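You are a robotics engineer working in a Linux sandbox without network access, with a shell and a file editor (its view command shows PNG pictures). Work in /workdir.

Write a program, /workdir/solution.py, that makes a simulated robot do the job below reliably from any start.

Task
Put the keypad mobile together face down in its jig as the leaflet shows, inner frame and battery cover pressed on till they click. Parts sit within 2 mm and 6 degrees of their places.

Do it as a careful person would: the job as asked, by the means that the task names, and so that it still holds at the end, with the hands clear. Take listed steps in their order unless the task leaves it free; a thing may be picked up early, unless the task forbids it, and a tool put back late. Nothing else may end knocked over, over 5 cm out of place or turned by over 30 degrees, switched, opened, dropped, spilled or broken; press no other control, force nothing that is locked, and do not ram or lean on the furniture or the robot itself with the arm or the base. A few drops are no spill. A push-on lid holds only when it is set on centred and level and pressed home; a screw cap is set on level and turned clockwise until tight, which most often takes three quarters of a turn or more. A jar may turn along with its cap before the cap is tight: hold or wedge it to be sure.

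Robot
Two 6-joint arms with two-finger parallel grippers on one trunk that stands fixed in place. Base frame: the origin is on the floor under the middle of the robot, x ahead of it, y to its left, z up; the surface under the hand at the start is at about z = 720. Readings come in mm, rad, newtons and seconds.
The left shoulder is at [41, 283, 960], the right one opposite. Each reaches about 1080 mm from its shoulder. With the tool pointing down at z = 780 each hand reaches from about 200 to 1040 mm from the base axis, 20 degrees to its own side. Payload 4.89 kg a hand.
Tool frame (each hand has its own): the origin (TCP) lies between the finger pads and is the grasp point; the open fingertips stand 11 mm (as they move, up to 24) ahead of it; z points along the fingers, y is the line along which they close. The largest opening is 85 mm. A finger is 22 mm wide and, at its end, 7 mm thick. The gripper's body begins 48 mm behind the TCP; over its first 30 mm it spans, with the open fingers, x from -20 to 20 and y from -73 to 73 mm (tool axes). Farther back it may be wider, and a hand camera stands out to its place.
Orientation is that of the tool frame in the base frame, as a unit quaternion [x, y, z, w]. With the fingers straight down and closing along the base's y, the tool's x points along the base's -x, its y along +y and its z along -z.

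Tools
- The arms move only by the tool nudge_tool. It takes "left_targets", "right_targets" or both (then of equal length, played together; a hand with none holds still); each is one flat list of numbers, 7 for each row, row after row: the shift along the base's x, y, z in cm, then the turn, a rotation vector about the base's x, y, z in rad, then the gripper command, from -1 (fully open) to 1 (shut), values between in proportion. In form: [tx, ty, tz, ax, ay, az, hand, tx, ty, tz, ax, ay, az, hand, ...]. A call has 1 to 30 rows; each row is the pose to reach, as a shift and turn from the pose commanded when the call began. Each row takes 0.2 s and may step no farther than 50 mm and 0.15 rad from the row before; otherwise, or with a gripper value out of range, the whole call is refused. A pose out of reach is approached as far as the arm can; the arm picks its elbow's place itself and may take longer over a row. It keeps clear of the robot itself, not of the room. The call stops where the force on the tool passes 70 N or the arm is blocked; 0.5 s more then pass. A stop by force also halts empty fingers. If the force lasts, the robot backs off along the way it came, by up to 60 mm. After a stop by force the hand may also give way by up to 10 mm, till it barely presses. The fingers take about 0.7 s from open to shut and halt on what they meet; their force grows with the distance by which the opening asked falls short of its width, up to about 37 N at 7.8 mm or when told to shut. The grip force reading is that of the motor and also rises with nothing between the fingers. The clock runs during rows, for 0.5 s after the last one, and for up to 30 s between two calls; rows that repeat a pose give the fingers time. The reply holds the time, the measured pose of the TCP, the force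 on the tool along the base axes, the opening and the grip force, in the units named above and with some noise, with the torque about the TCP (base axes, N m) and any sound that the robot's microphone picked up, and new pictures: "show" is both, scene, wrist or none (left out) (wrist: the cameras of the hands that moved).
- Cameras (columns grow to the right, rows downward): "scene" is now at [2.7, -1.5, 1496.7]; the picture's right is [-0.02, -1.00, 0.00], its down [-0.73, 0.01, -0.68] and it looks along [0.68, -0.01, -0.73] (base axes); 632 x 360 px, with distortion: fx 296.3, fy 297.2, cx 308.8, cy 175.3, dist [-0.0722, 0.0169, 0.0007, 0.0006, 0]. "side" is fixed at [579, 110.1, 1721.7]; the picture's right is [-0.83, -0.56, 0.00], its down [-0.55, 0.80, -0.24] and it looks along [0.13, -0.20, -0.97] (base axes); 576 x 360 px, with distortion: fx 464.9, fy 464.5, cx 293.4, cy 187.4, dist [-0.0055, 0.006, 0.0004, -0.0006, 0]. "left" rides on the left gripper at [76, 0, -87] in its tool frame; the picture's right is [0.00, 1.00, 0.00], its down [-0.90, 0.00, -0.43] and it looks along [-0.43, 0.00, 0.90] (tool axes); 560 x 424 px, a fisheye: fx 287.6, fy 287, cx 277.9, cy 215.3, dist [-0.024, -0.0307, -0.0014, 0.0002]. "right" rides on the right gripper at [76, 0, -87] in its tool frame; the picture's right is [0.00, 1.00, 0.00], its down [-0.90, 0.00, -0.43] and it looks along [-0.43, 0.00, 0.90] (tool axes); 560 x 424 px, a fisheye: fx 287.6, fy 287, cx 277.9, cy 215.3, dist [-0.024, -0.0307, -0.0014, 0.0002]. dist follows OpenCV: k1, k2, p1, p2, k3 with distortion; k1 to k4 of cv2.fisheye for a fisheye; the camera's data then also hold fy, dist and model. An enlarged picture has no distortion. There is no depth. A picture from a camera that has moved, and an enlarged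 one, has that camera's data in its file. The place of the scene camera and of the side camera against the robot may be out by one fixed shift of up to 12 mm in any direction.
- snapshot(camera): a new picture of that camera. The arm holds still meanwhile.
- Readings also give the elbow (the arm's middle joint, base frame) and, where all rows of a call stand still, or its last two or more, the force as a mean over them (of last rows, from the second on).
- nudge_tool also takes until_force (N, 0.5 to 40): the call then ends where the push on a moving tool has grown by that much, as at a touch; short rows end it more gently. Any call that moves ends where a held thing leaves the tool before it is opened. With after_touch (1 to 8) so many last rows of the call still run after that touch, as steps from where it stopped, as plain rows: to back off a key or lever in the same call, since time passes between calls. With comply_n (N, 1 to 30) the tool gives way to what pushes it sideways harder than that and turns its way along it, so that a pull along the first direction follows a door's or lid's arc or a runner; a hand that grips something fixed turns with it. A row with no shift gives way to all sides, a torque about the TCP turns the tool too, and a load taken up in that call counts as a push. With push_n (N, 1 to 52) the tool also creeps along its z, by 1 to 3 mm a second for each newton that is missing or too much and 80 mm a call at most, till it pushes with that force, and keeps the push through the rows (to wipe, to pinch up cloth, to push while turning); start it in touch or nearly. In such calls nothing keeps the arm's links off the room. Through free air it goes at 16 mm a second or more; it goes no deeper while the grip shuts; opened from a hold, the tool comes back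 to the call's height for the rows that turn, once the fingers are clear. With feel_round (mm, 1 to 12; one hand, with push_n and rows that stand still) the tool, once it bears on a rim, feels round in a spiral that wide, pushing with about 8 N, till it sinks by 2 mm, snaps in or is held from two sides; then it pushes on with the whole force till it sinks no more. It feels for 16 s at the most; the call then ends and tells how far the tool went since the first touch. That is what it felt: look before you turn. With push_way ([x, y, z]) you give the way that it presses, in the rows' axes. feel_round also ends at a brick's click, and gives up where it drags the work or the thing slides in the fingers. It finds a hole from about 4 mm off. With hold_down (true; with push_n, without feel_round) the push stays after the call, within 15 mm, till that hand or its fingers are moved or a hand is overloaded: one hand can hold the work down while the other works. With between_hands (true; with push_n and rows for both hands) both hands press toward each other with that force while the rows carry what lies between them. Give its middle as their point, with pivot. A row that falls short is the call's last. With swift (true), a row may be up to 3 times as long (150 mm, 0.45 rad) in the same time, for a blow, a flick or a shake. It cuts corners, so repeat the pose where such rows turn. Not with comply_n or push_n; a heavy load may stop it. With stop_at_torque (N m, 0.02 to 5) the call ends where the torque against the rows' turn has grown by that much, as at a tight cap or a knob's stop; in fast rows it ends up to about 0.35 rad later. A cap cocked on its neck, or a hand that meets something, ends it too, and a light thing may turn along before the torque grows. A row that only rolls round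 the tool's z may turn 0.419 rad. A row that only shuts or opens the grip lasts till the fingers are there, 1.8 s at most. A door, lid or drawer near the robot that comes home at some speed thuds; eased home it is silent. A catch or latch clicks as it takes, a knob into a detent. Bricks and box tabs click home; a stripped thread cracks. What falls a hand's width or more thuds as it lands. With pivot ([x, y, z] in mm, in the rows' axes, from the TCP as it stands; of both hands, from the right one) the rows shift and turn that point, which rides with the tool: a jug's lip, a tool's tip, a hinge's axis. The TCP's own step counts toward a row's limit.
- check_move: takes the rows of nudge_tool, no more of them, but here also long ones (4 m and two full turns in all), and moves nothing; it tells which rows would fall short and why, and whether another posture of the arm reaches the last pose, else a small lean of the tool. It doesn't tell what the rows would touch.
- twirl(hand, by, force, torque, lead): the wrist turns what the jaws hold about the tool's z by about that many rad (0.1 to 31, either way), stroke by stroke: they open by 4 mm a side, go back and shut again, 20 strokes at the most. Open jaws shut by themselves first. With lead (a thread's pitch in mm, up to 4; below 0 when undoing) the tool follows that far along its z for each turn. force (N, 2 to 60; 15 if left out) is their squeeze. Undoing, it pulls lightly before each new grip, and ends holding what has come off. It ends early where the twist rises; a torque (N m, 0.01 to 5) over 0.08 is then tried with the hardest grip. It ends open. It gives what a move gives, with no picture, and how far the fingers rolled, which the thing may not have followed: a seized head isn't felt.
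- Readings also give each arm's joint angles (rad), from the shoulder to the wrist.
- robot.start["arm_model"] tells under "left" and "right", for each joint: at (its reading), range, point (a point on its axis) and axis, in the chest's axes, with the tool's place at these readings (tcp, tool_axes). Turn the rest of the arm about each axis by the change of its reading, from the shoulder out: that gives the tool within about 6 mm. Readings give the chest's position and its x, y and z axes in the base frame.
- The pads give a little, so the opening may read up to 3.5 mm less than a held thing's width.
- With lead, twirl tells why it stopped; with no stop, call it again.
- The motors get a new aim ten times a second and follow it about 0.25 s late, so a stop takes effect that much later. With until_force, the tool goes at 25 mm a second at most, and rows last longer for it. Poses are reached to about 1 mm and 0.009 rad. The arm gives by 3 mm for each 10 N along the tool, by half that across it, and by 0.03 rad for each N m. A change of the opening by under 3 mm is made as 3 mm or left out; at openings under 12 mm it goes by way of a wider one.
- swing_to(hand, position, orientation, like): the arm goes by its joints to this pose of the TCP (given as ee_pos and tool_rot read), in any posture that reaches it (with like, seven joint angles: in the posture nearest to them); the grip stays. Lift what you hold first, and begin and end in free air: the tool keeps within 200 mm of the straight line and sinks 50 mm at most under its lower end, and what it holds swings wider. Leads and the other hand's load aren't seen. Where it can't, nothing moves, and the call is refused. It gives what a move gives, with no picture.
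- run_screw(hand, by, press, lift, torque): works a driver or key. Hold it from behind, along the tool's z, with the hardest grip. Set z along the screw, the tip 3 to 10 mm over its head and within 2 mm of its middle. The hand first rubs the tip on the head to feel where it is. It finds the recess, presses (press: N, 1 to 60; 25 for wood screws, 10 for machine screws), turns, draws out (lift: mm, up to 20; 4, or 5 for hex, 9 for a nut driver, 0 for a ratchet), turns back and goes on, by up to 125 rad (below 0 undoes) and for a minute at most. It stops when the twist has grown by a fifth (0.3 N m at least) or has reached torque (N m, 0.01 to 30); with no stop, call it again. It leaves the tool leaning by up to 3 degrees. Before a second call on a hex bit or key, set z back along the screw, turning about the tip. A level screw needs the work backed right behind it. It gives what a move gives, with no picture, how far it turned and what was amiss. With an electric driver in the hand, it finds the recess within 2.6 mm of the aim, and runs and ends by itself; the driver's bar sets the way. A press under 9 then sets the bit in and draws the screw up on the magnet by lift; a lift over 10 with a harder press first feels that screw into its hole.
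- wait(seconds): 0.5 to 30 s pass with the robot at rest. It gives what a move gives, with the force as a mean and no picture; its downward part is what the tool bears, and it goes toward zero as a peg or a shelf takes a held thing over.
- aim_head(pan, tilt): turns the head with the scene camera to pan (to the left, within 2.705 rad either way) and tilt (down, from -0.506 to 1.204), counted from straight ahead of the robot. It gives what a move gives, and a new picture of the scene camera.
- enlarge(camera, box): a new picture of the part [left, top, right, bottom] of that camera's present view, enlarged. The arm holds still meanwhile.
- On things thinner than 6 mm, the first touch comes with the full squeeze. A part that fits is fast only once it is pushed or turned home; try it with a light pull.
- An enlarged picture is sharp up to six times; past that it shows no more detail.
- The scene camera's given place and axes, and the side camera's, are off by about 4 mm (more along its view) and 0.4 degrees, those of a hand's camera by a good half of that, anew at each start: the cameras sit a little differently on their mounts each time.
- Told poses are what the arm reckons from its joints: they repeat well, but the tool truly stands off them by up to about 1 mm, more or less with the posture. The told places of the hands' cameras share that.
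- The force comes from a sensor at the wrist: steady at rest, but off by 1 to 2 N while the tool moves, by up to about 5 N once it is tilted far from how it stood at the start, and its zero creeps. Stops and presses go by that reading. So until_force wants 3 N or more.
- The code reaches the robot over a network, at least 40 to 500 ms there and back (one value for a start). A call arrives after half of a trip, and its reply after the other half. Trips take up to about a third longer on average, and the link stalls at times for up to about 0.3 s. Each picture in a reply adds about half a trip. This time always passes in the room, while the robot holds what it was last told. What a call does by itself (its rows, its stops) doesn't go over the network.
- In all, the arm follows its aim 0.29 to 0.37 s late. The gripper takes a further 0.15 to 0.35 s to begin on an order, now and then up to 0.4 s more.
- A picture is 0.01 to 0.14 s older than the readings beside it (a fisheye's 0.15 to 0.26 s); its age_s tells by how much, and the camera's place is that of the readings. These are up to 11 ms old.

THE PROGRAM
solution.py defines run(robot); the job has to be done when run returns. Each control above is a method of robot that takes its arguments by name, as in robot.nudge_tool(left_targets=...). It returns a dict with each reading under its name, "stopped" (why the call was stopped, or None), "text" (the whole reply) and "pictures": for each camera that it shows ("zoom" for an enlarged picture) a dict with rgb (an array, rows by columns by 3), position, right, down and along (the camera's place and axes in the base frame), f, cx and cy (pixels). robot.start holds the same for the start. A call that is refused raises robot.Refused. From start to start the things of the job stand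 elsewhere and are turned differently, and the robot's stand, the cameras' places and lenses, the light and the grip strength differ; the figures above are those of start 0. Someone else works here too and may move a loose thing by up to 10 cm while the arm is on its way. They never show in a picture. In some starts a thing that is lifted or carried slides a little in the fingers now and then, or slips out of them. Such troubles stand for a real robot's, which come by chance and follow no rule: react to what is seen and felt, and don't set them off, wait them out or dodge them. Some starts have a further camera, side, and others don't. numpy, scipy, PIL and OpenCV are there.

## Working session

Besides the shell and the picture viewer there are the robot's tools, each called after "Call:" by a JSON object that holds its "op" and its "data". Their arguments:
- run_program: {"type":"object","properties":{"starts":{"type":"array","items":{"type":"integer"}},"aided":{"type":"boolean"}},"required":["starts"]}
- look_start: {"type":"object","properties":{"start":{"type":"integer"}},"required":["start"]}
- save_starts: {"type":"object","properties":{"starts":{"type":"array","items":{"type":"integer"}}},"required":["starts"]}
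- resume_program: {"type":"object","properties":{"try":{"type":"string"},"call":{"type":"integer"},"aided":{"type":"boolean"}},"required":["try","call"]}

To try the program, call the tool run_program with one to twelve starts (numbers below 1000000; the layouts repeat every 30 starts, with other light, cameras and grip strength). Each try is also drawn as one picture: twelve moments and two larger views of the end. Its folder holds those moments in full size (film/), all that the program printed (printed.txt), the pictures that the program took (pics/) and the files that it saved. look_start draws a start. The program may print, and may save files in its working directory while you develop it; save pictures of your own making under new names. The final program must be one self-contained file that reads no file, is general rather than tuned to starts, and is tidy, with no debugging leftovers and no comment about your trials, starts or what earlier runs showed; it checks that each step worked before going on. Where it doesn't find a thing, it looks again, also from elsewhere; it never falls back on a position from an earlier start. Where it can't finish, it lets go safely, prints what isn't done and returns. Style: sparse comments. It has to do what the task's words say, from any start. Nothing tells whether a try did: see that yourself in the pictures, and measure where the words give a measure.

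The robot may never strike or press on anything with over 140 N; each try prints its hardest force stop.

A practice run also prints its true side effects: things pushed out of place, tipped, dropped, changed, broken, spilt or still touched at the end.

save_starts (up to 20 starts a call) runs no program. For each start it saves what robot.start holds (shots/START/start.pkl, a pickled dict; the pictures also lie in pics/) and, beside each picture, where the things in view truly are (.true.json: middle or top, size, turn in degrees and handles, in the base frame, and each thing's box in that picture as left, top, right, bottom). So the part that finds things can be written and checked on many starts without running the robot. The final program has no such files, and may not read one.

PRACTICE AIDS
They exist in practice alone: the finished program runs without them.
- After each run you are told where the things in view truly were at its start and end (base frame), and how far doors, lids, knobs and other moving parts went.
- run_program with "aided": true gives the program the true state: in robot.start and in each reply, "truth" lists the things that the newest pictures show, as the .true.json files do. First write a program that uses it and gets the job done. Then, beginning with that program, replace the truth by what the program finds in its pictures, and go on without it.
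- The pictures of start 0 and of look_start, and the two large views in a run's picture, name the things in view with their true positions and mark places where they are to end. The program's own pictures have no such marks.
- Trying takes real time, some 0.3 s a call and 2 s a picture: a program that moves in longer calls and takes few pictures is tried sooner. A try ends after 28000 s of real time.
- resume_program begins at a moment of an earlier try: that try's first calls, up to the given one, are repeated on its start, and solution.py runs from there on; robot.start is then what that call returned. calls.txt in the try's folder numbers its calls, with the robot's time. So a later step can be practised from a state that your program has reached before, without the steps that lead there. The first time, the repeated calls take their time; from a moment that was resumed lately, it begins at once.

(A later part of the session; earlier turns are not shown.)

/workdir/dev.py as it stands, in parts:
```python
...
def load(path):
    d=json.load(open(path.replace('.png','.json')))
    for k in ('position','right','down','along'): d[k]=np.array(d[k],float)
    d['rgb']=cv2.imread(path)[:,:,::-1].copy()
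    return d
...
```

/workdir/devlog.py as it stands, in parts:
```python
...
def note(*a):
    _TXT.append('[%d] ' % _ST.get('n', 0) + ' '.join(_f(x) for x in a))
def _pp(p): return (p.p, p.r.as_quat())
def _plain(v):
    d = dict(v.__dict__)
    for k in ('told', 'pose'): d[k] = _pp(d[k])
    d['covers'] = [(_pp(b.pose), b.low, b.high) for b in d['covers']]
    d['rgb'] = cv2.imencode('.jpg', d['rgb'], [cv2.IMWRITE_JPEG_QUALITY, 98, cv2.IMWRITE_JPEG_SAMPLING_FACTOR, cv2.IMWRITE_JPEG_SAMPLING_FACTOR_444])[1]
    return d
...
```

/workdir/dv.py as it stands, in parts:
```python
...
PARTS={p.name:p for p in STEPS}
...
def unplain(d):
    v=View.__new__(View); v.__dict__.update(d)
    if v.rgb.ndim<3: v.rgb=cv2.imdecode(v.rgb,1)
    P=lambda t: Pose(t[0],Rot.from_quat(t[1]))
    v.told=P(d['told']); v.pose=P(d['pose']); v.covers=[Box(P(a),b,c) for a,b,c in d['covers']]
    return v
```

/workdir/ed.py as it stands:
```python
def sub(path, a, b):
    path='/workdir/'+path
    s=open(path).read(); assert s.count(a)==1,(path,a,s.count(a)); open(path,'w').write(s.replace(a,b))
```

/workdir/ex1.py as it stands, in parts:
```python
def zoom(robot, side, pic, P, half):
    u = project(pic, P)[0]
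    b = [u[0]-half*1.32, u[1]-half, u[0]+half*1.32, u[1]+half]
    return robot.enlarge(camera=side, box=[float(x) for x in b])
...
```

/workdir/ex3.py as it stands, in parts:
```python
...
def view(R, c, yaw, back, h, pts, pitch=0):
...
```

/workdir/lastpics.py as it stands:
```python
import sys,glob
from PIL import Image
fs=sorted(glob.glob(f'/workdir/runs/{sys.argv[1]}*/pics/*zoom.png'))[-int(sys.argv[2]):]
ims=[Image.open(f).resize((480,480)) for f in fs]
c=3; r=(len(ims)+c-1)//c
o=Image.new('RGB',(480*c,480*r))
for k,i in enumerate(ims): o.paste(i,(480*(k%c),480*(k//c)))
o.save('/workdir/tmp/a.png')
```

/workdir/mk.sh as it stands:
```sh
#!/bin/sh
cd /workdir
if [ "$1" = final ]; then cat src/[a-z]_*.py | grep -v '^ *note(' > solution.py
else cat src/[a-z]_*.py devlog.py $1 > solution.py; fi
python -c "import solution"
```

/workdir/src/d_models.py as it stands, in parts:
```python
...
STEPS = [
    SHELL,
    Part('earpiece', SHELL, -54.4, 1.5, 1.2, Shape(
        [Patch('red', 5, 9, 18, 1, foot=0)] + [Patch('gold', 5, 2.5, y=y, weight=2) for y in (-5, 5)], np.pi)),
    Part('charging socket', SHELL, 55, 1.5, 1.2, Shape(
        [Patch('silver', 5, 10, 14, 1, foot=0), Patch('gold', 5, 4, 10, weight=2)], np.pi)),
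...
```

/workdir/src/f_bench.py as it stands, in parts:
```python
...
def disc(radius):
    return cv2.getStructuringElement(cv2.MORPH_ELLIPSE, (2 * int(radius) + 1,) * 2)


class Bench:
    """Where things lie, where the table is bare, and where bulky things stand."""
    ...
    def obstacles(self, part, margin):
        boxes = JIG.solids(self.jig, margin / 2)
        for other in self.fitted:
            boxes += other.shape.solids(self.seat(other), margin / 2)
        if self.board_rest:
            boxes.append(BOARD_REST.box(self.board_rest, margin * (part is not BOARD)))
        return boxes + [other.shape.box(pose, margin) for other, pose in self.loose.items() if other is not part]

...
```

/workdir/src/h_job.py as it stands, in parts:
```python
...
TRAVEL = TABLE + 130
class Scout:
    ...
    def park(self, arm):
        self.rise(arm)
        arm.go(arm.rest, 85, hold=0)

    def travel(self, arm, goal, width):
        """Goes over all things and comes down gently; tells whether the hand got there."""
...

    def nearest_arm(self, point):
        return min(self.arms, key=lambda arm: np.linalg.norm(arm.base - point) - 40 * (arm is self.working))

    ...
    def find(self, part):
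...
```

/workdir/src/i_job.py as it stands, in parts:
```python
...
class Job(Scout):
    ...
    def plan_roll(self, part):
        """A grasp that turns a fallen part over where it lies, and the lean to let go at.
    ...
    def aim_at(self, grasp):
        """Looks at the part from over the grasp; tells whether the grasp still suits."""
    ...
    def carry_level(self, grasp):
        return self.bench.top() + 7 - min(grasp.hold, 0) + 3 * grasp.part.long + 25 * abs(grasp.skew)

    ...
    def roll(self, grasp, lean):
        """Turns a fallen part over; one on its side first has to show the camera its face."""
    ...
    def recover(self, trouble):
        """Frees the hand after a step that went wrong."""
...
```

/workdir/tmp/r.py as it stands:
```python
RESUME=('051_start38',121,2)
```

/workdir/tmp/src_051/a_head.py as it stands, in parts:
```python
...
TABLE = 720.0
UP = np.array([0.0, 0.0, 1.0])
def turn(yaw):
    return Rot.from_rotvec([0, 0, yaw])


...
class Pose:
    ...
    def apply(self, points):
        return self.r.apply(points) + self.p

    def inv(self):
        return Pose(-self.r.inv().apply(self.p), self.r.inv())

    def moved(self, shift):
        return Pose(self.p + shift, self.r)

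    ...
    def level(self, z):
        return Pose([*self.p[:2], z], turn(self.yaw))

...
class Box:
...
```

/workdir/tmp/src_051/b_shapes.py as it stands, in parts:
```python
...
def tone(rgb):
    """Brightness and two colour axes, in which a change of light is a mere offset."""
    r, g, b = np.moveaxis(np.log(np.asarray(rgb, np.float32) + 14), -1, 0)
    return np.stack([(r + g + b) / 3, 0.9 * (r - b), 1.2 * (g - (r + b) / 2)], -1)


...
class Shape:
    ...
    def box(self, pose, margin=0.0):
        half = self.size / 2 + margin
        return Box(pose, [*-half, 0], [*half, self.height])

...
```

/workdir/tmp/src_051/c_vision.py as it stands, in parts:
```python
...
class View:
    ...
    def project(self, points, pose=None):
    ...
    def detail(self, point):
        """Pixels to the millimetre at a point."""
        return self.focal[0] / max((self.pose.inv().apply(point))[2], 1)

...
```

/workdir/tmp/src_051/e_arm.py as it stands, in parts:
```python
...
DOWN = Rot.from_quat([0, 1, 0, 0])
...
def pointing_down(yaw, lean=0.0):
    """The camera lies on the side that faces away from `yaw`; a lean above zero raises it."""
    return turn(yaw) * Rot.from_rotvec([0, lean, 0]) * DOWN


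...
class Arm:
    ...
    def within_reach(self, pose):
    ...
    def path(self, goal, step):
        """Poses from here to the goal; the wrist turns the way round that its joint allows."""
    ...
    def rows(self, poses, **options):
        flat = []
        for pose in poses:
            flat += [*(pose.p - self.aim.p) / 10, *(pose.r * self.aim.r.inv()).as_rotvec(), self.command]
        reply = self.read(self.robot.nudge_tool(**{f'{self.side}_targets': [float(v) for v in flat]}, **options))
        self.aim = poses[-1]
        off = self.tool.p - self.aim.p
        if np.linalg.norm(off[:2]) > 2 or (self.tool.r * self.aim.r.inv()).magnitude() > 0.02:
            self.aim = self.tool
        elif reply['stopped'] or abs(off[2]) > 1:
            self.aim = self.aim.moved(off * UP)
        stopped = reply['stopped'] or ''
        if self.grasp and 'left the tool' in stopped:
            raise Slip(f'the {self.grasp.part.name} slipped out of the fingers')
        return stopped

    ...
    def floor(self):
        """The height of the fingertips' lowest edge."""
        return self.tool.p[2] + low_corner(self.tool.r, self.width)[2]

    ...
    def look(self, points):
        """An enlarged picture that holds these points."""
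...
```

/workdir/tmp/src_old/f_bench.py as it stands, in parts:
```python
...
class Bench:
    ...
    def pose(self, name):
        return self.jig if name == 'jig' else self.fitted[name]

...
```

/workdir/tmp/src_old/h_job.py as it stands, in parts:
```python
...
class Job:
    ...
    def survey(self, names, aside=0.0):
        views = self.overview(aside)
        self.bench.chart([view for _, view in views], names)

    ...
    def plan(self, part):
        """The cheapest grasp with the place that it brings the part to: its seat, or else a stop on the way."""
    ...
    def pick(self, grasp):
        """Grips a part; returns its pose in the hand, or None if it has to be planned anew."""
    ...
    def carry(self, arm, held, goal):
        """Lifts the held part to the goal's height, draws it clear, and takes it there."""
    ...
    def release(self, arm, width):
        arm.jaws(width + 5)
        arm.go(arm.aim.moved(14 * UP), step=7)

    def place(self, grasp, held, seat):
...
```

```bash
cd /workdir; grep -n "FORCED\|TROUBLE\|-- find\|examined\|plan\|gripped\|shove" runs/059_start64/notes.txt | sed -n '/ringer/,$p' | head -40 | cut -c1-170; echo; grep -n "FORCED\|TROUBLE\|-- find\|examined\|plan\|gripped\|shove" runs/059_start68/notes.txt | sed -n '/ringer/,$p' | head -30 | cut -c1-170; python lastpics.py 059_start64 12; cp tmp/a.png tmp/b.png; python lastpics.py 059_start68 12
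```

```text
387:[680] FORCED DROP ringer [ 1.85 -9.16 66.24]
388:[680] TROUBLE the ringer was dropped (test)
389:[683] -- find ringer
403:[694] examined ringer 0 [870.58  39.24 746.47] y-178.9 t6.9 0.36 like 0.39 0.39 marks 0.37 0.34 True
408:[694] examined ringer 1 [875.77  40.65 713.72] y-179.7 t5.8 0.48 like 0.44 0.42 marks 0.00 0.00 False
413:[694] examined ringer 2 [876.9   46.89 727.94] y-179.7 t4.0 0.80 like 0.59 0.69 marks 0.00 0.00 True
414:[694] plan_roll 100 35.00 None
415:[694] plan 52.51 left False q 2 lean 0.00 shift 7.50 skew 0.00
417:[702] gripped 22.50 h 1.16 floor 729.10
418:[703] TROUBLE the fingers missed the ringer
419:[703] plan_roll 100 35.00 None
420:[703] plan 46.62 right False q 2 lean -4.00 shift 7.50 skew 0.00
422:[708] TROUBLE the ringer is not where it was
423:[708] -- find ringer
437:[720] examined ringer 0 [859.63  26.75 747.44] y-179.4 t2.1 0.38 like 0.64 0.69 marks 0.12 0.04 True
442:[720] examined ringer 1 [856.68  26.46 748.6 ] y0.5 t3.0 0.49 like 0.06 0.00 marks 0.00 0.00 True
447:[720] examined ringer 2 [871.08  35.98 748.26] y-179.7 t2.5 0.53 like 0.68 0.67 marks 0.00 0.00 True
452:[728] examined ringer 0 [873.64  20.79 727.46] y179.9 t6.0 0.35 like 0.35 0.40 marks 0.34 0.25 True
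457:[728] examined ringer 1 [865.7    9.1  728.52] y90.7 t7.3 0.42 like 0.22 0.30 marks 0.01 0.40 False
462:[728] examined ringer 2 [868.48   8.82 706.58] y-179.4 t4.9 0.58 like 0.06 0.05 marks 0.00 0.03 False
467:[736] examined ringer 0 [844.3    2.24 752.47] y-89.7 t25.0 0.47 like 0.78 0.32 marks 0.34 0.68 True
472:[736] examined ringer 1 [842.12  -6.92 747.31] y-89.6 t17.9 0.53 like 0.08 0.55 marks 0.16 0.03 True
477:[736] examined ringer 2 [846.57   4.57 728.68] y-90.0 t15.0 0.64 like 0.63 0.06 marks 0.12 0.35 False
494:[761] examined ringer 0 [874.07  33.75 726.49] y180.0 t9.7 0.42 like 0.39 0.42 marks 0.34 0.34 True
499:[761] examined ringer 1 [870.42  26.69 746.87] y179.7 t9.4 0.56 like 0.37 0.37 marks 0.16 0.07 True
504:[761] examined ringer 2 [873.33  34.   729.46] y-179.5 t10.5 0.63 like 0.65 0.70 marks 0.01 0.01 True
509:[769] examined ringer 0 [862.91  35.43 690.8 ] y-179.5 t1.6 0.28 like 0.76 0.24 marks 0.03 0.01 False
514:[769] examined ringer 1 [861.34  38.46 702.8 ] y-179.8 t0.2 0.54 like 0.06 0.06 marks 0.04 0.02 False
519:[769] examined ringer 2 [869.66  36.2  750.15] y179.7 t14.2 0.52 like 0.22 0.21 marks 0.01 0.01 True
524:[777] examined ringer 0 [817.21   4.68 697.57] y90.0 t14.3 0.37 like 0.37 0.34 marks 0.04 0.59 False
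529:[777] examined ringer 1 [813.84   0.25 713.43] y89.5 t5.0 0.45 like 0.38 0.65 marks 0.04 0.01 False
534:[777] examined ringer 2 [806.26  13.08 751.27] y179.4 t5.9 0.50 like 0.33 0.40 marks 0.05 0.07 True
557:[830] examined ringer 0 [863.39  38.74 701.99] y-179.6 t1.1 0.30 like 0.72 0.71 marks 0.34 0.34 False
562:[830] examined ringer 1 [861.36  38.64 701.99] y-179.7 t0.4 0.43 like 0.06 0.06 marks 0.03 0.02 False
567:[830] examined ringer 2 [868.1   30.04 741.03] y-180.0 t7.1 0.69 like 0.17 0.13 marks 0.00 0.00 True
572:[838] examined ringer 0 [802.83  54.51 750.36] y179.9 t8.7 0.38 like 0.29 0.39 marks 0.33 0.35 True
577:[838] examined ringer 1 [805.55  57.79 726.47] y179.9 t5.4 0.61 like 0.59 0.65 marks 0.00 0.03 True
582:[838] examined ringer 2 [813.74  58.8  743.01] y-179.7 t7.5 0.82 like 0.05 0.01 marks 0.01 0.00 False
587:[846] examined ringer 0 [873.98  21.05 727.47] y179.8 t9.6 0.40 like 0.34 0.41 marks 0.33 0.26 True
592:[846] examined ringer 1 [861.92  12.14 718.56] y88.4 t8.3 0.50 like 0.11 0.29 marks 0.00 0.23 False

473:[796] FORCED DROP ringer [53.45  5.29 66.22]
474:[796] TROUBLE the ringer was dropped (test)
475:[799] -- find ringer
489:[810] examined ringer 0 [805.63 -64.08 727.28] y179.9 t8.3 0.28 like 0.45 0.45 marks 0.00 0.00 True
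494:[810] examined ringer 1 [805.52 -63.81 728.39] y179.7 t10.0 0.54 like 0.66 0.58 marks 0.00 0.02 True
499:[810] examined ringer 2 [822.63 -62.81 697.54] y-179.9 t0.9 0.58 like 0.06 0.05 marks 0.22 0.05 False
504:[818] examined ringer 0 [ 848.31 -109.87  734.97] y-28.2 t23.8 0.40 like 0.82 0.75 marks 0.62 0.39 True
509:[818] examined ringer 1 [ 850.84 -108.82  734.72] y-21.4 t0.7 0.43 like 0.30 0.28 marks 0.17 0.32 True
514:[818] examined ringer 2 [847.39 -89.37 731.72] y-90.0 t8.9 0.71 like 0.05 0.03 marks 0.25 0.14 False
519:[826] examined ringer 0 [824.25 -98.75 709.17] y-92.2 t9.9 0.40 like 0.64 0.51 marks 0.14 0.01 False
524:[826] examined ringer 1 [813.6 -99.7 711.6] y-90.4 t10.4 0.59 like 0.44 0.56 marks 0.03 0.01 False
529:[826] examined ringer 2 [835.15 -94.83 732.38] y-90.1 t12.7 0.60 like 0.05 0.03 marks 0.05 0.41 False
547:[852] examined ringer 0 [857.29  16.37 745.4 ] y179.4 t2.1 0.45 like 0.23 0.72 marks 0.18 0.28 False
552:[852] examined ringer 1 [854.13  -4.43 785.05] y179.8 t5.4 0.52 like 0.06 0.11 marks 0.05 0.22 False
557:[852] examined ringer 2 [873.58  -2.9  749.4 ] y179.7 t7.5 0.83 like 0.68 0.69 marks 0.00 0.00 True
558:[852] plan_roll 100 35.00 None
559:[852] plan 31.14 left False q 2 lean 0.00 shift 0.00 skew 0.00
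561:[856] TROUBLE the ringer is not where it was
562:[856] -- find ringer
576:[867] examined ringer 0 [850.86 -26.74 743.56] y89.4 t4.0 0.47 like 0.48 0.57 marks 0.20 0.10 False
581:[867] examined ringer 1 [850.86 -26.73 743.55] y89.4 t4.2 0.71 like 0.07 0.08 marks 0.20 0.10 False
586:[867] examined ringer 2 [871.47 -37.83 748.09] y179.7 t9.7 0.67 like 0.68 0.70 marks 0.34 0.34 True
591:[875] examined ringer 0 [864.99 -17.76 732.83] y179.7 t6.4 0.39 like 0.80 0.75 marks 0.45 0.34 False
596:[875] examined ringer 1 [861.55 -10.48 670.67] y89.4 t6.9 0.53 like 0.06 0.06 marks 0.01 0.02 False
601:[875] examined ringer 2 [865.71 -14.19 759.09] y179.5 t11.8 0.76 like 0.10 0.09 marks 0.04 0.00 False
606:[883] examined ringer 0 [803.3  -10.88 749.34] y179.9 t0.8 0.37 like 0.41 0.37 marks 0.00 0.01 True
611:[883] examined ringer 1 [803.38 -10.3  748.37] y179.8 t2.3 0.69 like 0.52 0.59 marks 0.00 0.01 True
616:[883] examined ringer 2 [804.6  -20.72 769.46] y-179.2 t2.9 0.61 like 0.18 0.23 marks 0.20 0.08 False
633:[907] examined ringer 0 [873.48 -23.29 727.12] y-179.2 t5.2 0.35 like 0.41 0.41 marks 0.34 0.33 True
638:[907] examined ringer 1 [873.43 -23.57 727.05] y-179.3 t4.6 0.43 like 0.39 0.39 marks 0.34 0.33 True
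```

View /workdir/tmp/b.png

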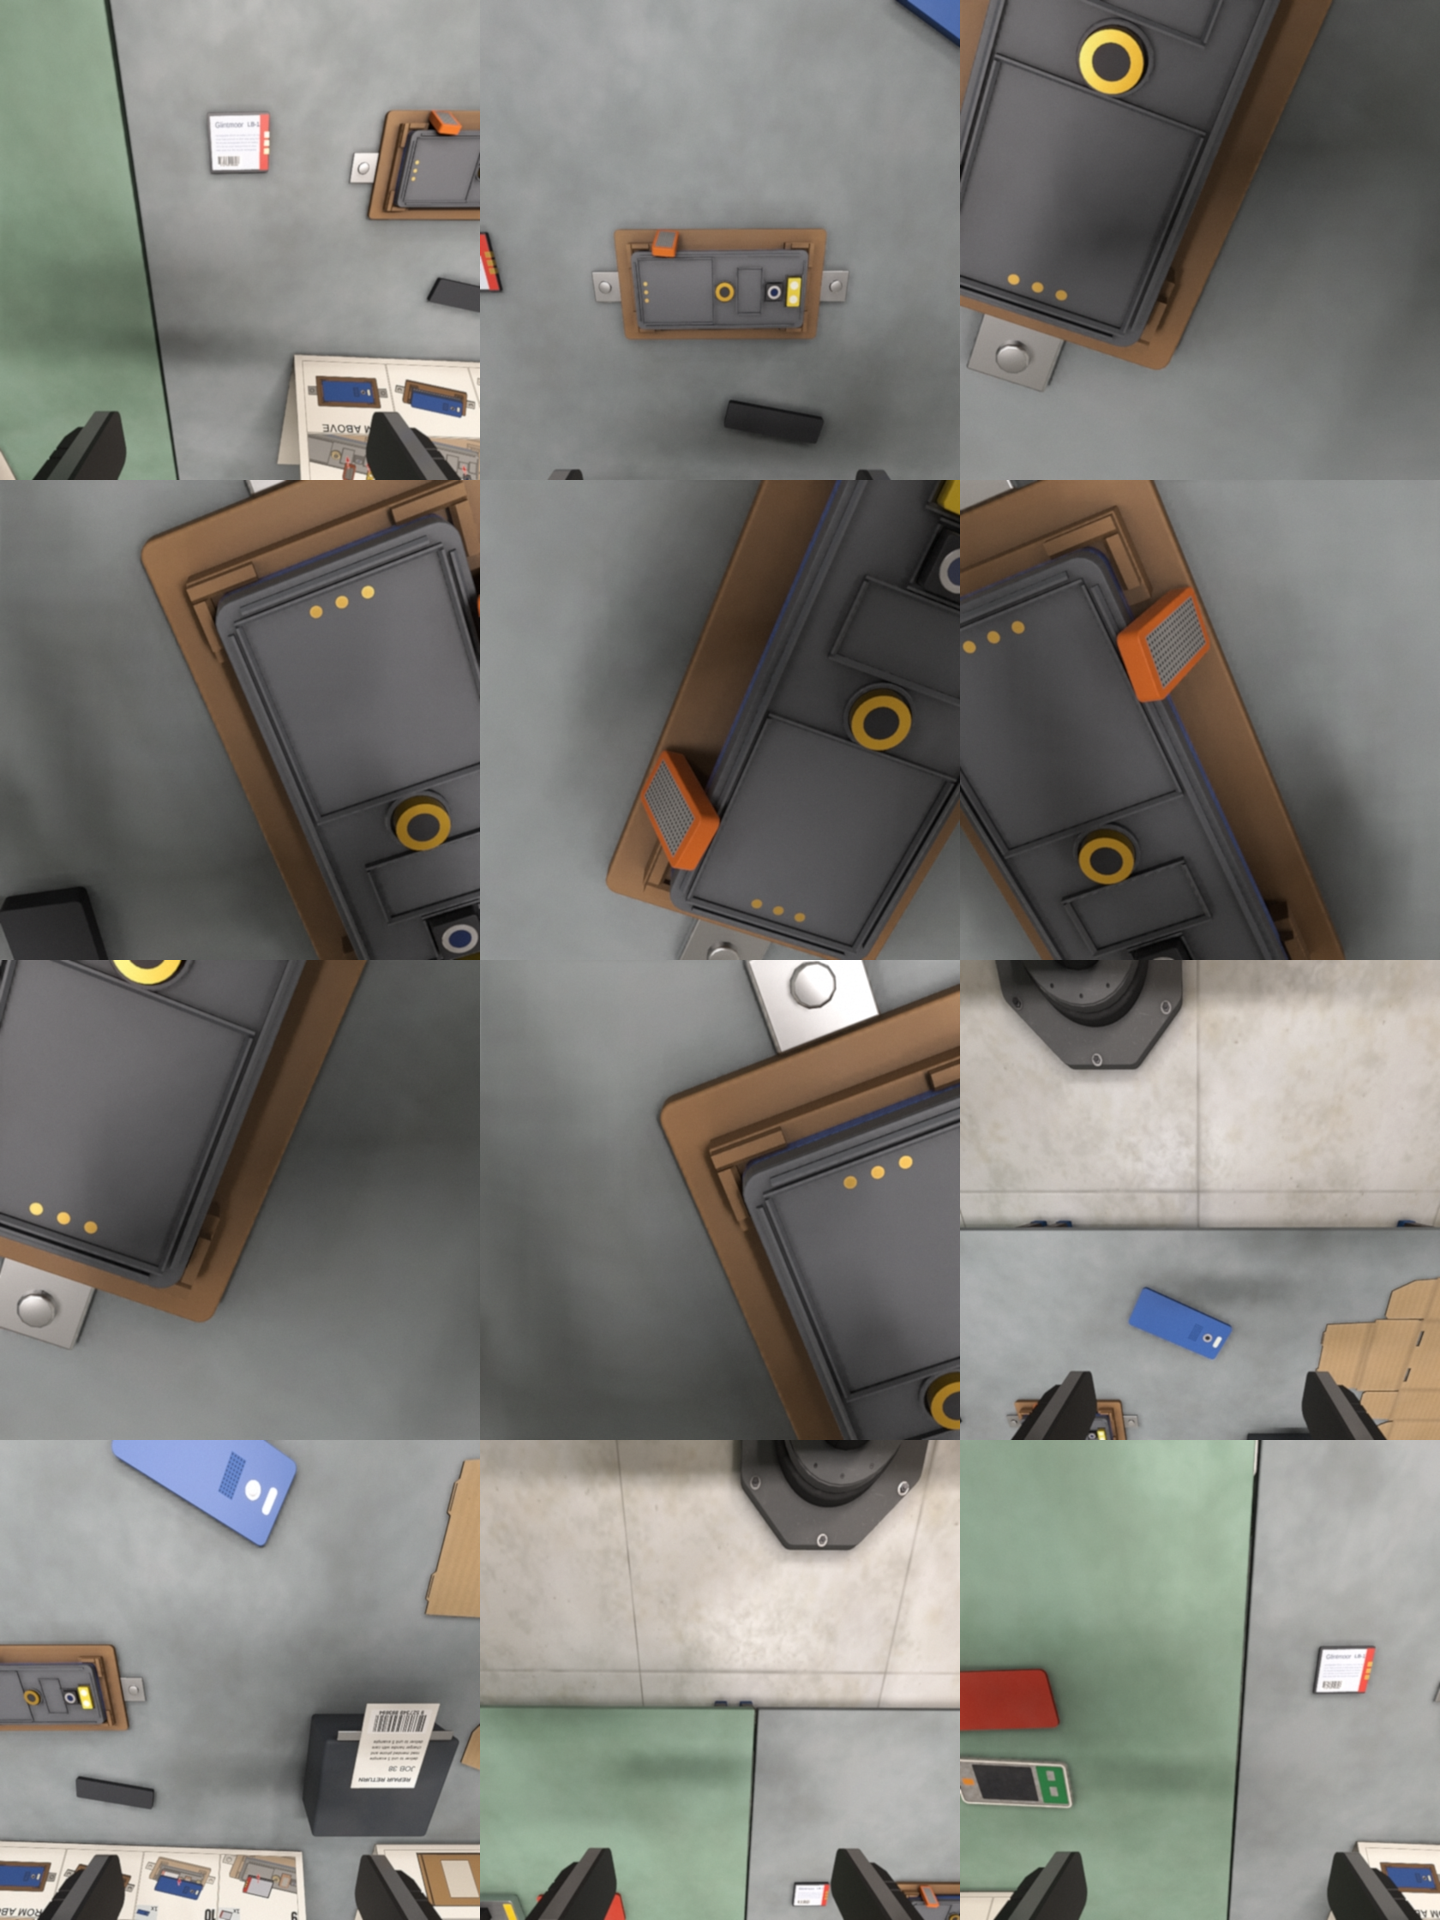

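```bash
cd /workdir; ls runs | sed 's/_start.*//' | uniq -c | awk '$1>2{printf "%s(%s) ",$2,$1}'; echo; for r in 032 042 051 059; do for d in runs/${r}_start*; do grep -A60 "slipped out" $d/notes.txt | grep "slipped out\|examined\|chart .*missing" | awk -v d=$d 'BEGIN{n=0} /slipped out/{if(last)print d,what,"|",last; what=$0; last=""; got=0} /examined/{ if(!got){last=$0}; split($0,a," "); if ($0 ~ /True/ && $0 ~ / (0\.[789][0-9]|1\.00) like/) got=1 } END{if(what)print d,what,"|",last}' | sed 's/runs\///; s/TROUBLE the//; s/slipped out of the fingers//; s/like.*//' | cut -c1-150; done; done; for r in 032 042 051 059; do grep -h "chart .*jig" runs/${r}_start*/notes.txt | head -0; done
```

```text
009(5) 024(6) 032(10) 042(12) 051(12) 059(10) 
032_start2 [228]  main board  | [242] examined main board [1014.51   87.8   727.9 ] y-78.5 t1.3 0.82
032_start8 [90]  earpiece  | [113] examined earpiece [841.16   2.24 738.48] y-91.3 t1.8 0.92
032_start8 [138]  earpiece  | [152] examined earpiece [816.71   4.25 740.65] y-138.8 t2.5 0.98
032_start8 [513]  battery  | [527] examined battery [980.51  84.53 719.9 ] y170.4 t0.1 0.93
042_start15 [270]  camera  | [284] examined camera [838.8    3.99 749.92] y-76.5 t1.2 0.81
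042_start15 [298]  camera  | [393] examined camera [860.41 320.   718.28] y0.3 t10.5 0.40
042_start16 [196]  keypad  | [225] examined keypad [746.07 245.57 721.21] y100.3 t2.8 1.00
042_start16 [411]  torch lamp  | [425] examined torch lamp [803.61 110.25 720.16] y11.6 t2.3 0.69
042_start19 [145]  display  | [159] examined display [751.83  91.09 720.44] y128.4 t0.1 0.94
042_start30 [65]  front shell  | [79] examined front shell [790.77  19.89 736.84] y-89.8 t0.1 0.92
042_start30 [304]  camera  | [408] examined vibration motor [969.02 -78.65 720.2 ] y0.0 t1.1 0.97
042_start30 [494]  ringer  | [611] examined ringer [790.78  82.73 735.75] y-88.5 t17.2 0.44
042_start36 [128]  charging socket  | [143] examined charging socket [655.42  78.3  720.38] y80.5 t5.0 0.88
042_start36 [398]  ringer  | [412] examined ringer [655.01 -26.78 720.3 ] y48.1 t0.7 0.93
042_start41 [157]  display  | [172] examined display [776.42 107.1  724.58] y102.8 t7.3 0.96
051_start38 [91]  earpiece  | [105] examined earpiece 0 [ 907.94 -140.73  720.19] y-8.5 t2.2 0.98 
051_start38 [118]  earpiece  | [132] examined earpiece 0 [852.41 -60.83 737.72] y-170.5 t11.4 0.96 
051_start45 [513]  battery cover  | [528] examined battery cover 0 [675.12 191.53 720.19] y54.5 t1.1 0.90 
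059_start62 [96]  front shell  | [110] examined front shell 0 [889.21 120.53 737.09] y-90.1 t0.4 0.92 
059_start62 [370]  main board  | [384] examined main board 0 [1014.09   79.3   727.99] y-68.1 t0.3 0.84 
059_start63 [281]  keypad  | [295] examined keypad 0 [775.97 198.4  720.48] y101.9 t0.4 1.00 
059_start65 [112]  earpiece  | [126] examined earpiece 0 [611.59 -62.01 720.27] y2.1 t5.7 0.95 
059_start66 [313]  keypad  | [327] examined keypad 0 [629.42 -29.8  720.08] y-110.5 t0.4 0.93 
059_start68 [155]  earpiece  | [169] examined earpiece 0 [841.74   1.53 738.4 ] y-91.9 t0.8 0.79 
059_start68 [356]  display  | [370] examined display 0 [724.16  18.88 720.44] y-85.9 t0.4 1.00 
059_start69 [527]  keypad  | [542] examined keypad 0 [740.7  -94.54 740.77] y-81.7 t9.7 0.97 
059_start69 [556]  keypad  | [570] examined keypad 0 [681.01 -87.64 723.41] y-90.2 t10.2 0.99 
059_start69 [598]  keypad  | [613] examined keypad 0 [629.52 -79.45 720.21] y-90.7 t0.1 0.95 
```

View /workdir/tmp/a.png

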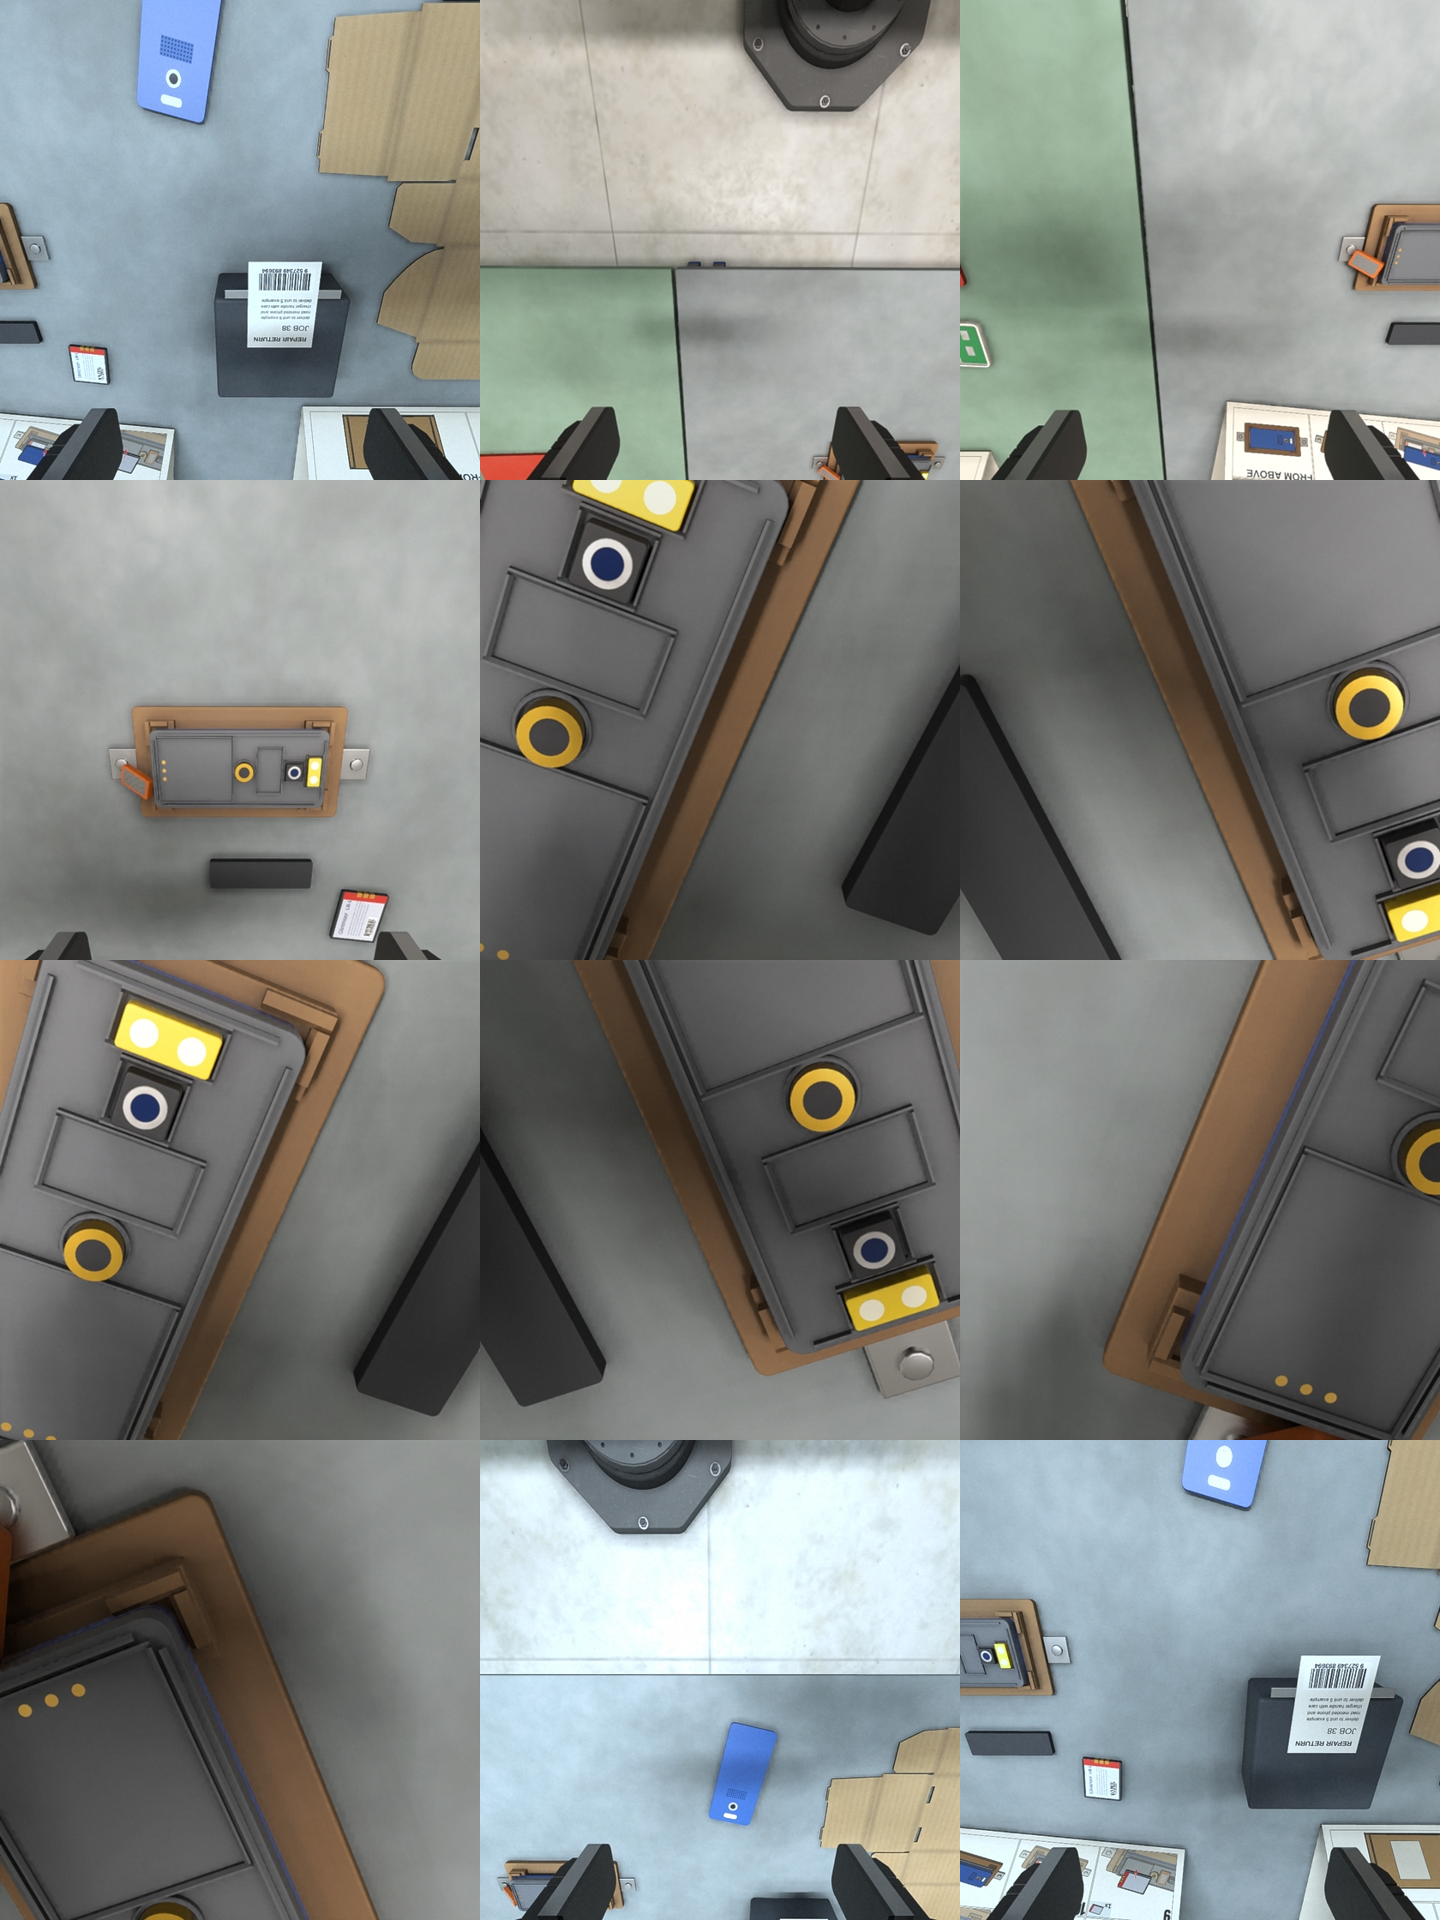

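```bash
cd /workdir; cp -r src tmp/src_059; python - <<'E'
from PIL import Image; import glob
fs=sorted(glob.glob('runs/059_start68/pics/*zoom.png'))[-8:]
print([Image.open(f).size for f in fs])
E
cat >> src/c_vision.py <<'E'


class Change:
    """Where a view differs from an earlier one from the same place. `boxes` are the things known to be there."""

    def __init__(self, before, after, plane, boxes):
        self.view, size = after, after.rgb.shape[1::-1]
        corners = plane.apply(list(product((-100, 100), (-60, 60), [0])))
        warp = cv2.getPerspectiveTransform(*(np.float32(view.project(corners)) for view in (before, after)))
        old = cv2.warpPerspective(before.rgb, warp, size, borderMode=cv2.BORDER_REPLICATE)
        old, new = (tone(cv2.GaussianBlur(rgb, (0, 0), 1)) for rgb in (old, after.rgb))
        new -= np.median(new - old, (0, 1))
        play = disc(0.7 * after.detail(plane.p))
        off = new - np.clip(new, cv2.erode(old, play), cv2.dilate(old, play))
        # Shadows darken too.
        off[..., 0] *= np.where(off[..., 0] < 0, 0.4, 1)
        self.map = np.clip(np.linalg.norm(off / [0.1, 0.12, 0.08], axis=2) - 0.5, 0, 1)
        self.floor = np.full(self.map.shape, TABLE, np.float32)
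        for top in sorted((box.corners()[1::2] for box in boxes), key=lambda top: top[0, 2]):
            self.paint(self.floor, top, top[0, 2])

    def paint(self, image, points, value):
        cv2.fillConvexPoly(image, cv2.convexHull(np.rint(self.view.project(points)).astype(np.int32)), float(value))

    def at(self, points):
        """1 where a point would show in a changed spot, less where it is hidden, least where nothing has changed."""
        pixels = np.rint(self.view.project(points.reshape(-1, 3))).astype(int)
        column, row = np.clip(pixels, 0, np.array(self.map.shape[::-1]) - 1).T.reshape((2,) + points.shape[:-1])
        return np.where(points[..., 2] > self.floor[row, column] - 2, 1.6 * self.map[row, column] - 0.6, -0.2)


def explains(shape, changes, middles, turns):
    """How well the outline of a shape's box covers the changes, for many poses of its middle at once."""
    size, score = np.array([*shape.size, shape.height]), 0
    grid = np.array(list(product(np.linspace(-0.42, 0.42, 6), np.linspace(-0.42, 0.42, 6), (-0.5, 0.5))))
    points = np.vstack([np.roll(grid, k, 1) for k in range(3)])
    areas = np.trunc(2 * points) * size.prod() / size / 36
    axes = turns.as_matrix()
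    points = middles[:, None] + (points * size) @ axes.transpose(0, 2, 1)
    for change in changes:
        ray = change.view.pose.p - middles
        ray = turns.inv().apply(ray / np.linalg.norm(ray, axis=1, keepdims=True))
        score = score + (np.maximum(ray @ areas.T, 0) * change.at(points)).sum(1)
    return score / len(changes) / (size.prod() / size.min())


def silhouette(shape, changes, region, steepest):
    """The pose in a region in which a shape best explains the changes, and how well."""
    rng, lift = np.random.default_rng(0), shape.height / 2 * UP
    places = region.pose.apply(rng.uniform(region.low, region.high, (200000, 3)))
    likely = np.maximum(np.mean([change.at(places) for change in changes], 0), 0.001)**3
    middles = places[rng.choice(len(places), 3000, p=likely / likely.sum())]
    turns = (Rot.from_rotvec(rng.normal(0, steepest / 2.5, (3000, 3)) * [1, 1, 0])
             * Rot.from_rotvec(rng.uniform(-np.pi, np.pi, (3000, 1)) * UP))
    for step in np.geomspace(1, 0.06, 20):
        tilts = np.arccos(np.clip(turns.apply(UP)[:, 2], -1, 1))
        scores = explains(shape, changes, middles, turns) - 0.06 * tilts - (tilts > steepest)
        order = np.argsort(-scores)
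        best = Pose(middles[order[0]], turns[order[0]]), scores[order[0]]
        kept = order[np.arange(500) % 50]
        jitter = step * rng.normal(size=(500, 6)) * (np.arange(500) >= 50)[:, None]
        middles = middles[kept] + jitter[:, :3] * (1.5 + shape.size.max() / 20)
        turns = Rot.from_rotvec(jitter[:, 3:] * 0.3) * turns[kept]
    return best[0] @ Pose(-lift), best[1]
E
python - <<'E'
from ed import sub
sub('src/h_job.py',"""    def nearest_arm(self, point):""",'''    def survey(self, arm):
        """Views of the jig from both its ends, the same each time."""
        jig, views = self.bench.jig, []
        middle = arm.within_reach(Pose([*jig.p[:2], TRAVEL], DOWN)).p
        for yaw in (-1.4, 1.4):
            self.travel(arm, Pose(middle, pointing_down(yaw)), 85)
            views.append(arm.look(Box(jig, [-125, -70, 0], [125, 70, 20]).corners()))
        return views

    def nearest_arm(self, point):''')
E
cat > tmp/x1.py <<'E'
RESUME=('059_start67',%d,12)
def experiment(job):
    import pickle
    rng=np.random.default_rng(1); bench=job.bench; data=[]
    def grab(part):
        for _ in range(8):
            try:
                job.find(part)
                grasp,lean=job.plan_roll(part) if part.fallen else (None,None)
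                grasp,seat=job.plan(part)
                if job.aim_at(grasp):
                    job.pick(grasp); return grasp
            except Lost: return
            except Trouble as t:
                note('TROUBLE',t); job.failed[grasp and grasp.kind]+=1; job.recover(t)
    for part in [p for p in STEPS if p not in bench.fitted and not p.long]:
        arm=job.arms[len(data)%%2]
        before=job.survey(arm)
        grasp=grab(part)
        if not grasp: continue
        xy=rng.uniform(-1,1,2)*[85,45]
        job.carry(grasp,Pose(bench.jig.apply([*xy,0]),turn(rng.uniform(-2,-1))).level(job.carry_level(grasp)+5))
        job.release(grasp,grasp.opening)
        after=job.survey(arm)
        data.append(dict(part=part.name,xy=xy,before=[_plain(v) for v in before],after=[_plain(v) for v in after],jig=_pp(bench.jig),fitted=[p.name for p in bench.fitted]))
        pickle.dump(data,open('drops.pkl','wb'))
    for arm in job.arms: job.park(arm)
E
grep -n "== " runs/059_start67/notes.txt runs/059_start64/notes.txt
```

```text
[(560, 560), (560, 560), (560, 560), (560, 560), (560, 560), (560, 560), (560, 560), (560, 560)]
runs/059_start67/notes.txt:19:[47] == front shell
runs/059_start67/notes.txt:34:[76] == earpiece
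runs/059_start67/notes.txt:78:[148] == charging socket
runs/059_start64/notes.txt:19:[47] == front shell
runs/059_start64/notes.txt:34:[78] == earpiece
runs/059_start64/notes.txt:96:[163] == charging socket
runs/059_start64/notes.txt:137:[222] == display
runs/059_start64/notes.txt:172:[278] == keypad
runs/059_start64/notes.txt:210:[353] == main board
runs/059_start64/notes.txt:227:[389] == inner frame
runs/059_start64/notes.txt:288:[511] == camera
runs/059_start64/notes.txt:327:[574] == vibration motor
runs/059_start64/notes.txt:365:[635] == torch lamp
runs/059_start64/notes.txt:382:[666] == ringer
```

```bash
cd /workdir; sed "s/'059_start67',%d/'059_start64',78/; s/%%/%/" tmp/x1.py > tmp/r.py; ./mk.sh tmp/r.py; head -2 tmp/r.py
```

```text
RESUME=('059_start64',78,12)
def experiment(job):
```

Call:
{"op": "resume_program", "data": {"try": "059_start64", "call": 78}}

```text
start 64: the program ran to its end; ended at 919 s after 349 calls; force stops 0; side effects: none; picture: runs/060_start64/film.png
truly, at the start (base frame, mm): blue front shell middle [691.0, 56.0, 725.0], turned -122.0 degrees; red earpiece middle [742.0, -69.0, 722.0], turned 152.0 degrees; silver charging socket middle [600.0, -61.0, 722.0], turned 74.0 degrees; white display middle [789.0, 208.0, 722.0], turned 70.0 degrees; grey keypad middle [938.0, 223.0, 723.0], turned -87.0 degrees; green main board middle [962.0, 119.0, 730.0], turned -102.0 degrees; yellow torch lamp middle [825.0, -83.0, 723.0], turned -113.0 degrees; black phone camera middle [868.0, 182.0, 723.0], turned -21.0 degrees; gold vibration motor middle [868.0, -110.0, 723.0], turned -29.0 degrees; orange ringer middle [749.0, -142.0, 723.0], turned -131.0 degrees; keypad mobile battery middle [822.0, -133.0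, 723.0], turned 91.0 degrees; grey inner frame middle [962.0, -71.0, 725.0], turned 112.0 degrees; blue battery cover middle [671.0, 244.0, 724.0], turned -116.0 degrees; return label middle [873.0, 405.0, 795.0], turned -90.0 degrees; brown mailer right inner wall middle [722.0, 467.0, 721.0], turned to 0.0 degrees (shut 90.0, open 0.0); brown mailer right wall top middle [722.0, 499.0, 721.0], turned to 0.0 degrees (shut 90.0, open 0.0)
truly, at the end (base frame, mm): blue front shell middle [840.0, 69.0, 741.0], turned -90.0 degrees; red earpiece middle [880.0, 68.0, 730.0], turned 79.0 degrees; silver charging socket middle [822.0, -6.0, 730.0], turned -89.0 degrees; white display middle [838.0, 25.0, 744.0], turned -92.0 degrees; grey keypad middle [867.0, 152.0, 736.0], turned -112.0 degrees; green main board middle [962.0, 119.0, 730.0], turned -102.0 degrees; yellow torch lamp middle [810.0, 105.0, 731.0], turned -174.0 degrees; black phone camera middle [868.0, 182.0, 723.0], turned -21.0 degrees; gold vibration motor middle [840.0, 81.0, 741.0], turned -141.0 degrees; orange ringer middle [825.0, 113.0, 743.0], turned 112.0 degrees; keypad mobile battery middle [819.0, 87.0, 747.0], turned -61.0 degrees; grey inner frame middle [962.0, -71.0, 725.0], turned 112.0 degrees; blue battery cover middle [671.0, 244.0, 724.0], turned -116.0 degrees; brown mailer right front ear middle [637.0, 540.0, 721.0], turned to -0.0 degrees (shut 90.0, open 0.0); brown mailer front wall middle [636.0, 660.0, 721.0], turned to 0.0 degrees (shut 90.0, open 0.0); brown mailer right outer wall middle [722.0, 532.0, 721.0], turned to -0.0 degrees (shut 90.0, open 0.0)
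truly, parts that move: brown mailer right inner wall turns from 90 (shut) to 0 (open) degrees: 0 at the start, 0 to 0 on the way, 0 at the end; brown mailer right wall top turns from 90 (shut) to 0 (open) degrees: 0 at the start, 0 to 0 on the way, 0 at the end; brown mailer right front ear turns from 90 (shut) to 0 (open) degrees: -0 at the start, -0 to -0 on the way, -0 at the end; brown mailer front wall turns from 90 (shut) to 0 (open) degrees: 0 at the start, 0 to 0 on the way, 0 at the end; brown mailer right outer wall turns from 90 (shut) to 0 (open) degrees: -0 at the start, -0 to -0 on the way, -0 at the end
real 730s cpu 33s
```

```bash
cd /workdir; ls runs/060_start64; cat > tmp/ch.py <<'E'
import sys; sys.path.insert(0,'/workdir')
from dv import *
np.set_printoptions(precision=1,suppress=True)
D=pickle.load(open(f'/workdir/runs/{sys.argv[1]}/drops.pkl','rb'))
P=lambda t: Pose(t[0],Rot.from_quat(t[1]))
ims=[]
for d in D:
    b=Bench(); b.jig=P(d['jig']); b.fitted=[PARTS[n] for n in d['fitted']]; part=PARTS[d['part']]
    t=time.time()
    ch=[Change(unplain(x),unplain(y),b.jig.moved(20*UP),b.obstacles(None,0)) for x,y in zip(d['before'],d['after'])]
    reg=Box(b.jig,[-115,-60,2],[115,60,45])
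    res=[silhouette(s,ch,reg,1.3 if k<2 else 0.5) for k,s in enumerate(part.looks)]
    print(part.name,d['xy'],'%.1fs'%(time.time()-t))
    for pose,s in res: print('    ',pose.p,'y%.0f t%.0f'%(np.degrees(pose.yaw),np.degrees(pose.tilt)),'%.2f'%s)
    k=int(np.argmax([r[1] for r in res])); box=part.looks[k].box(res[k][0])
    for c in ch:
        u=c.view.project(box.corners()); m=u.mean(0).astype(int); r=int(max(45,np.ptp(u,axis=0).max()*0.8))
        for im in (c.view.rgb.copy(),np.dstack([(c.map*200).astype(np.uint8)]*3)):
            im=cv2.copyMakeBorder(im,200,200,200,200,0)[m[1]+200-r:m[1]+200+r,m[0]+200-r:m[0]+200+r]
            im=cv2.resize(im,(180,180),interpolation=cv2.INTER_CUBIC); q=((u-m+r+0.5)*90/r).astype(int)
            for i in range(8):
                for j in (1,2,4):
                    if not i&j: cv2.line(im,tuple(map(int,q[i])),tuple(map(int,q[i|j])),(0,255,0),1,cv2.LINE_AA)
            ims.append(im)
    ims+=[cv2.resize(np.dstack([(c.map*255).astype(np.uint8)]*3),(180,180),interpolation=cv2.INTER_AREA) for c in ch]
rows=[np.hstack(ims[i:i+6]) for i in range(0,len(ims),6)]
cv2.imwrite('/workdir/tmp/a.png',np.vstack(rows)[...,::-1])
E
python tmp/ch.py 060_start64
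```

```text
calls.txt
drops.pkl
film
film.png
log.pkl
notes.txt
pics
printed.txt
solution.py
earpiece [ 2.  40.5] 1.3s
     [881.3  68.6 728.9] y-94 t0 1.16
     [881.3  68.6 728.9] y-94 t0 1.16
     [880.4  66.  727.8] y-125 t29 0.96
     [875.   69.5 724.3] y176 t29 0.92
charging socket [ 76.3 -16.9] 1.3s
     [822.8  -4.2 729.2] y-83 t31 0.78
     [822.8  -4.2 729.2] y-83 t31 0.78
     [822.2  -8.7 727.4] y97 t29 0.66
     [821.1  -8.5 726.5] y89 t28 0.60
display [55.7 -8.2] 0.7s
     [834.8  18.6 744.2] y-80 t8 0.97
     [834.8  18.6 744.2] y-80 t8 0.97
keypad [-80.3  22.8] 0.6s
     [862.1 140.5 728.8] y-15 t51 0.21
     [862.1 140.5 728.8] y-15 t51 0.21
vibration motor [-28.9  26. ] 0.8s
     [840.3  82.5 739.6] y47 t0 1.13
     [840.3  82.5 739.6] y47 t0 1.13
     [837.4  81.5 736.3] y-165 t29 0.96
torch lamp [ -7.9 -32.9] 1.1s
     [838.9   6.7 745.7] y-8 t27 1.12
     [838.9   6.7 745.7] y-8 t27 1.12
     [836.7   6.2 744.1] y-25 t28 1.04
     [834.7  16.9 746.5] y-95 t28 0.90
ringer [-50.4 -21.4] 0.8s
     [822.8 121.4 746. ] y-63 t10 1.06
     [822.8 121.4 746. ] y-63 t10 1.06
     [824.2 118.3 740.4] y-66 t29 0.85
battery [-37.3  -1.3] 0.6s
     [821.8  87.  739.4] y117 t2 0.98
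     [821.8  87.  739.4] y117 t2 0.98
```

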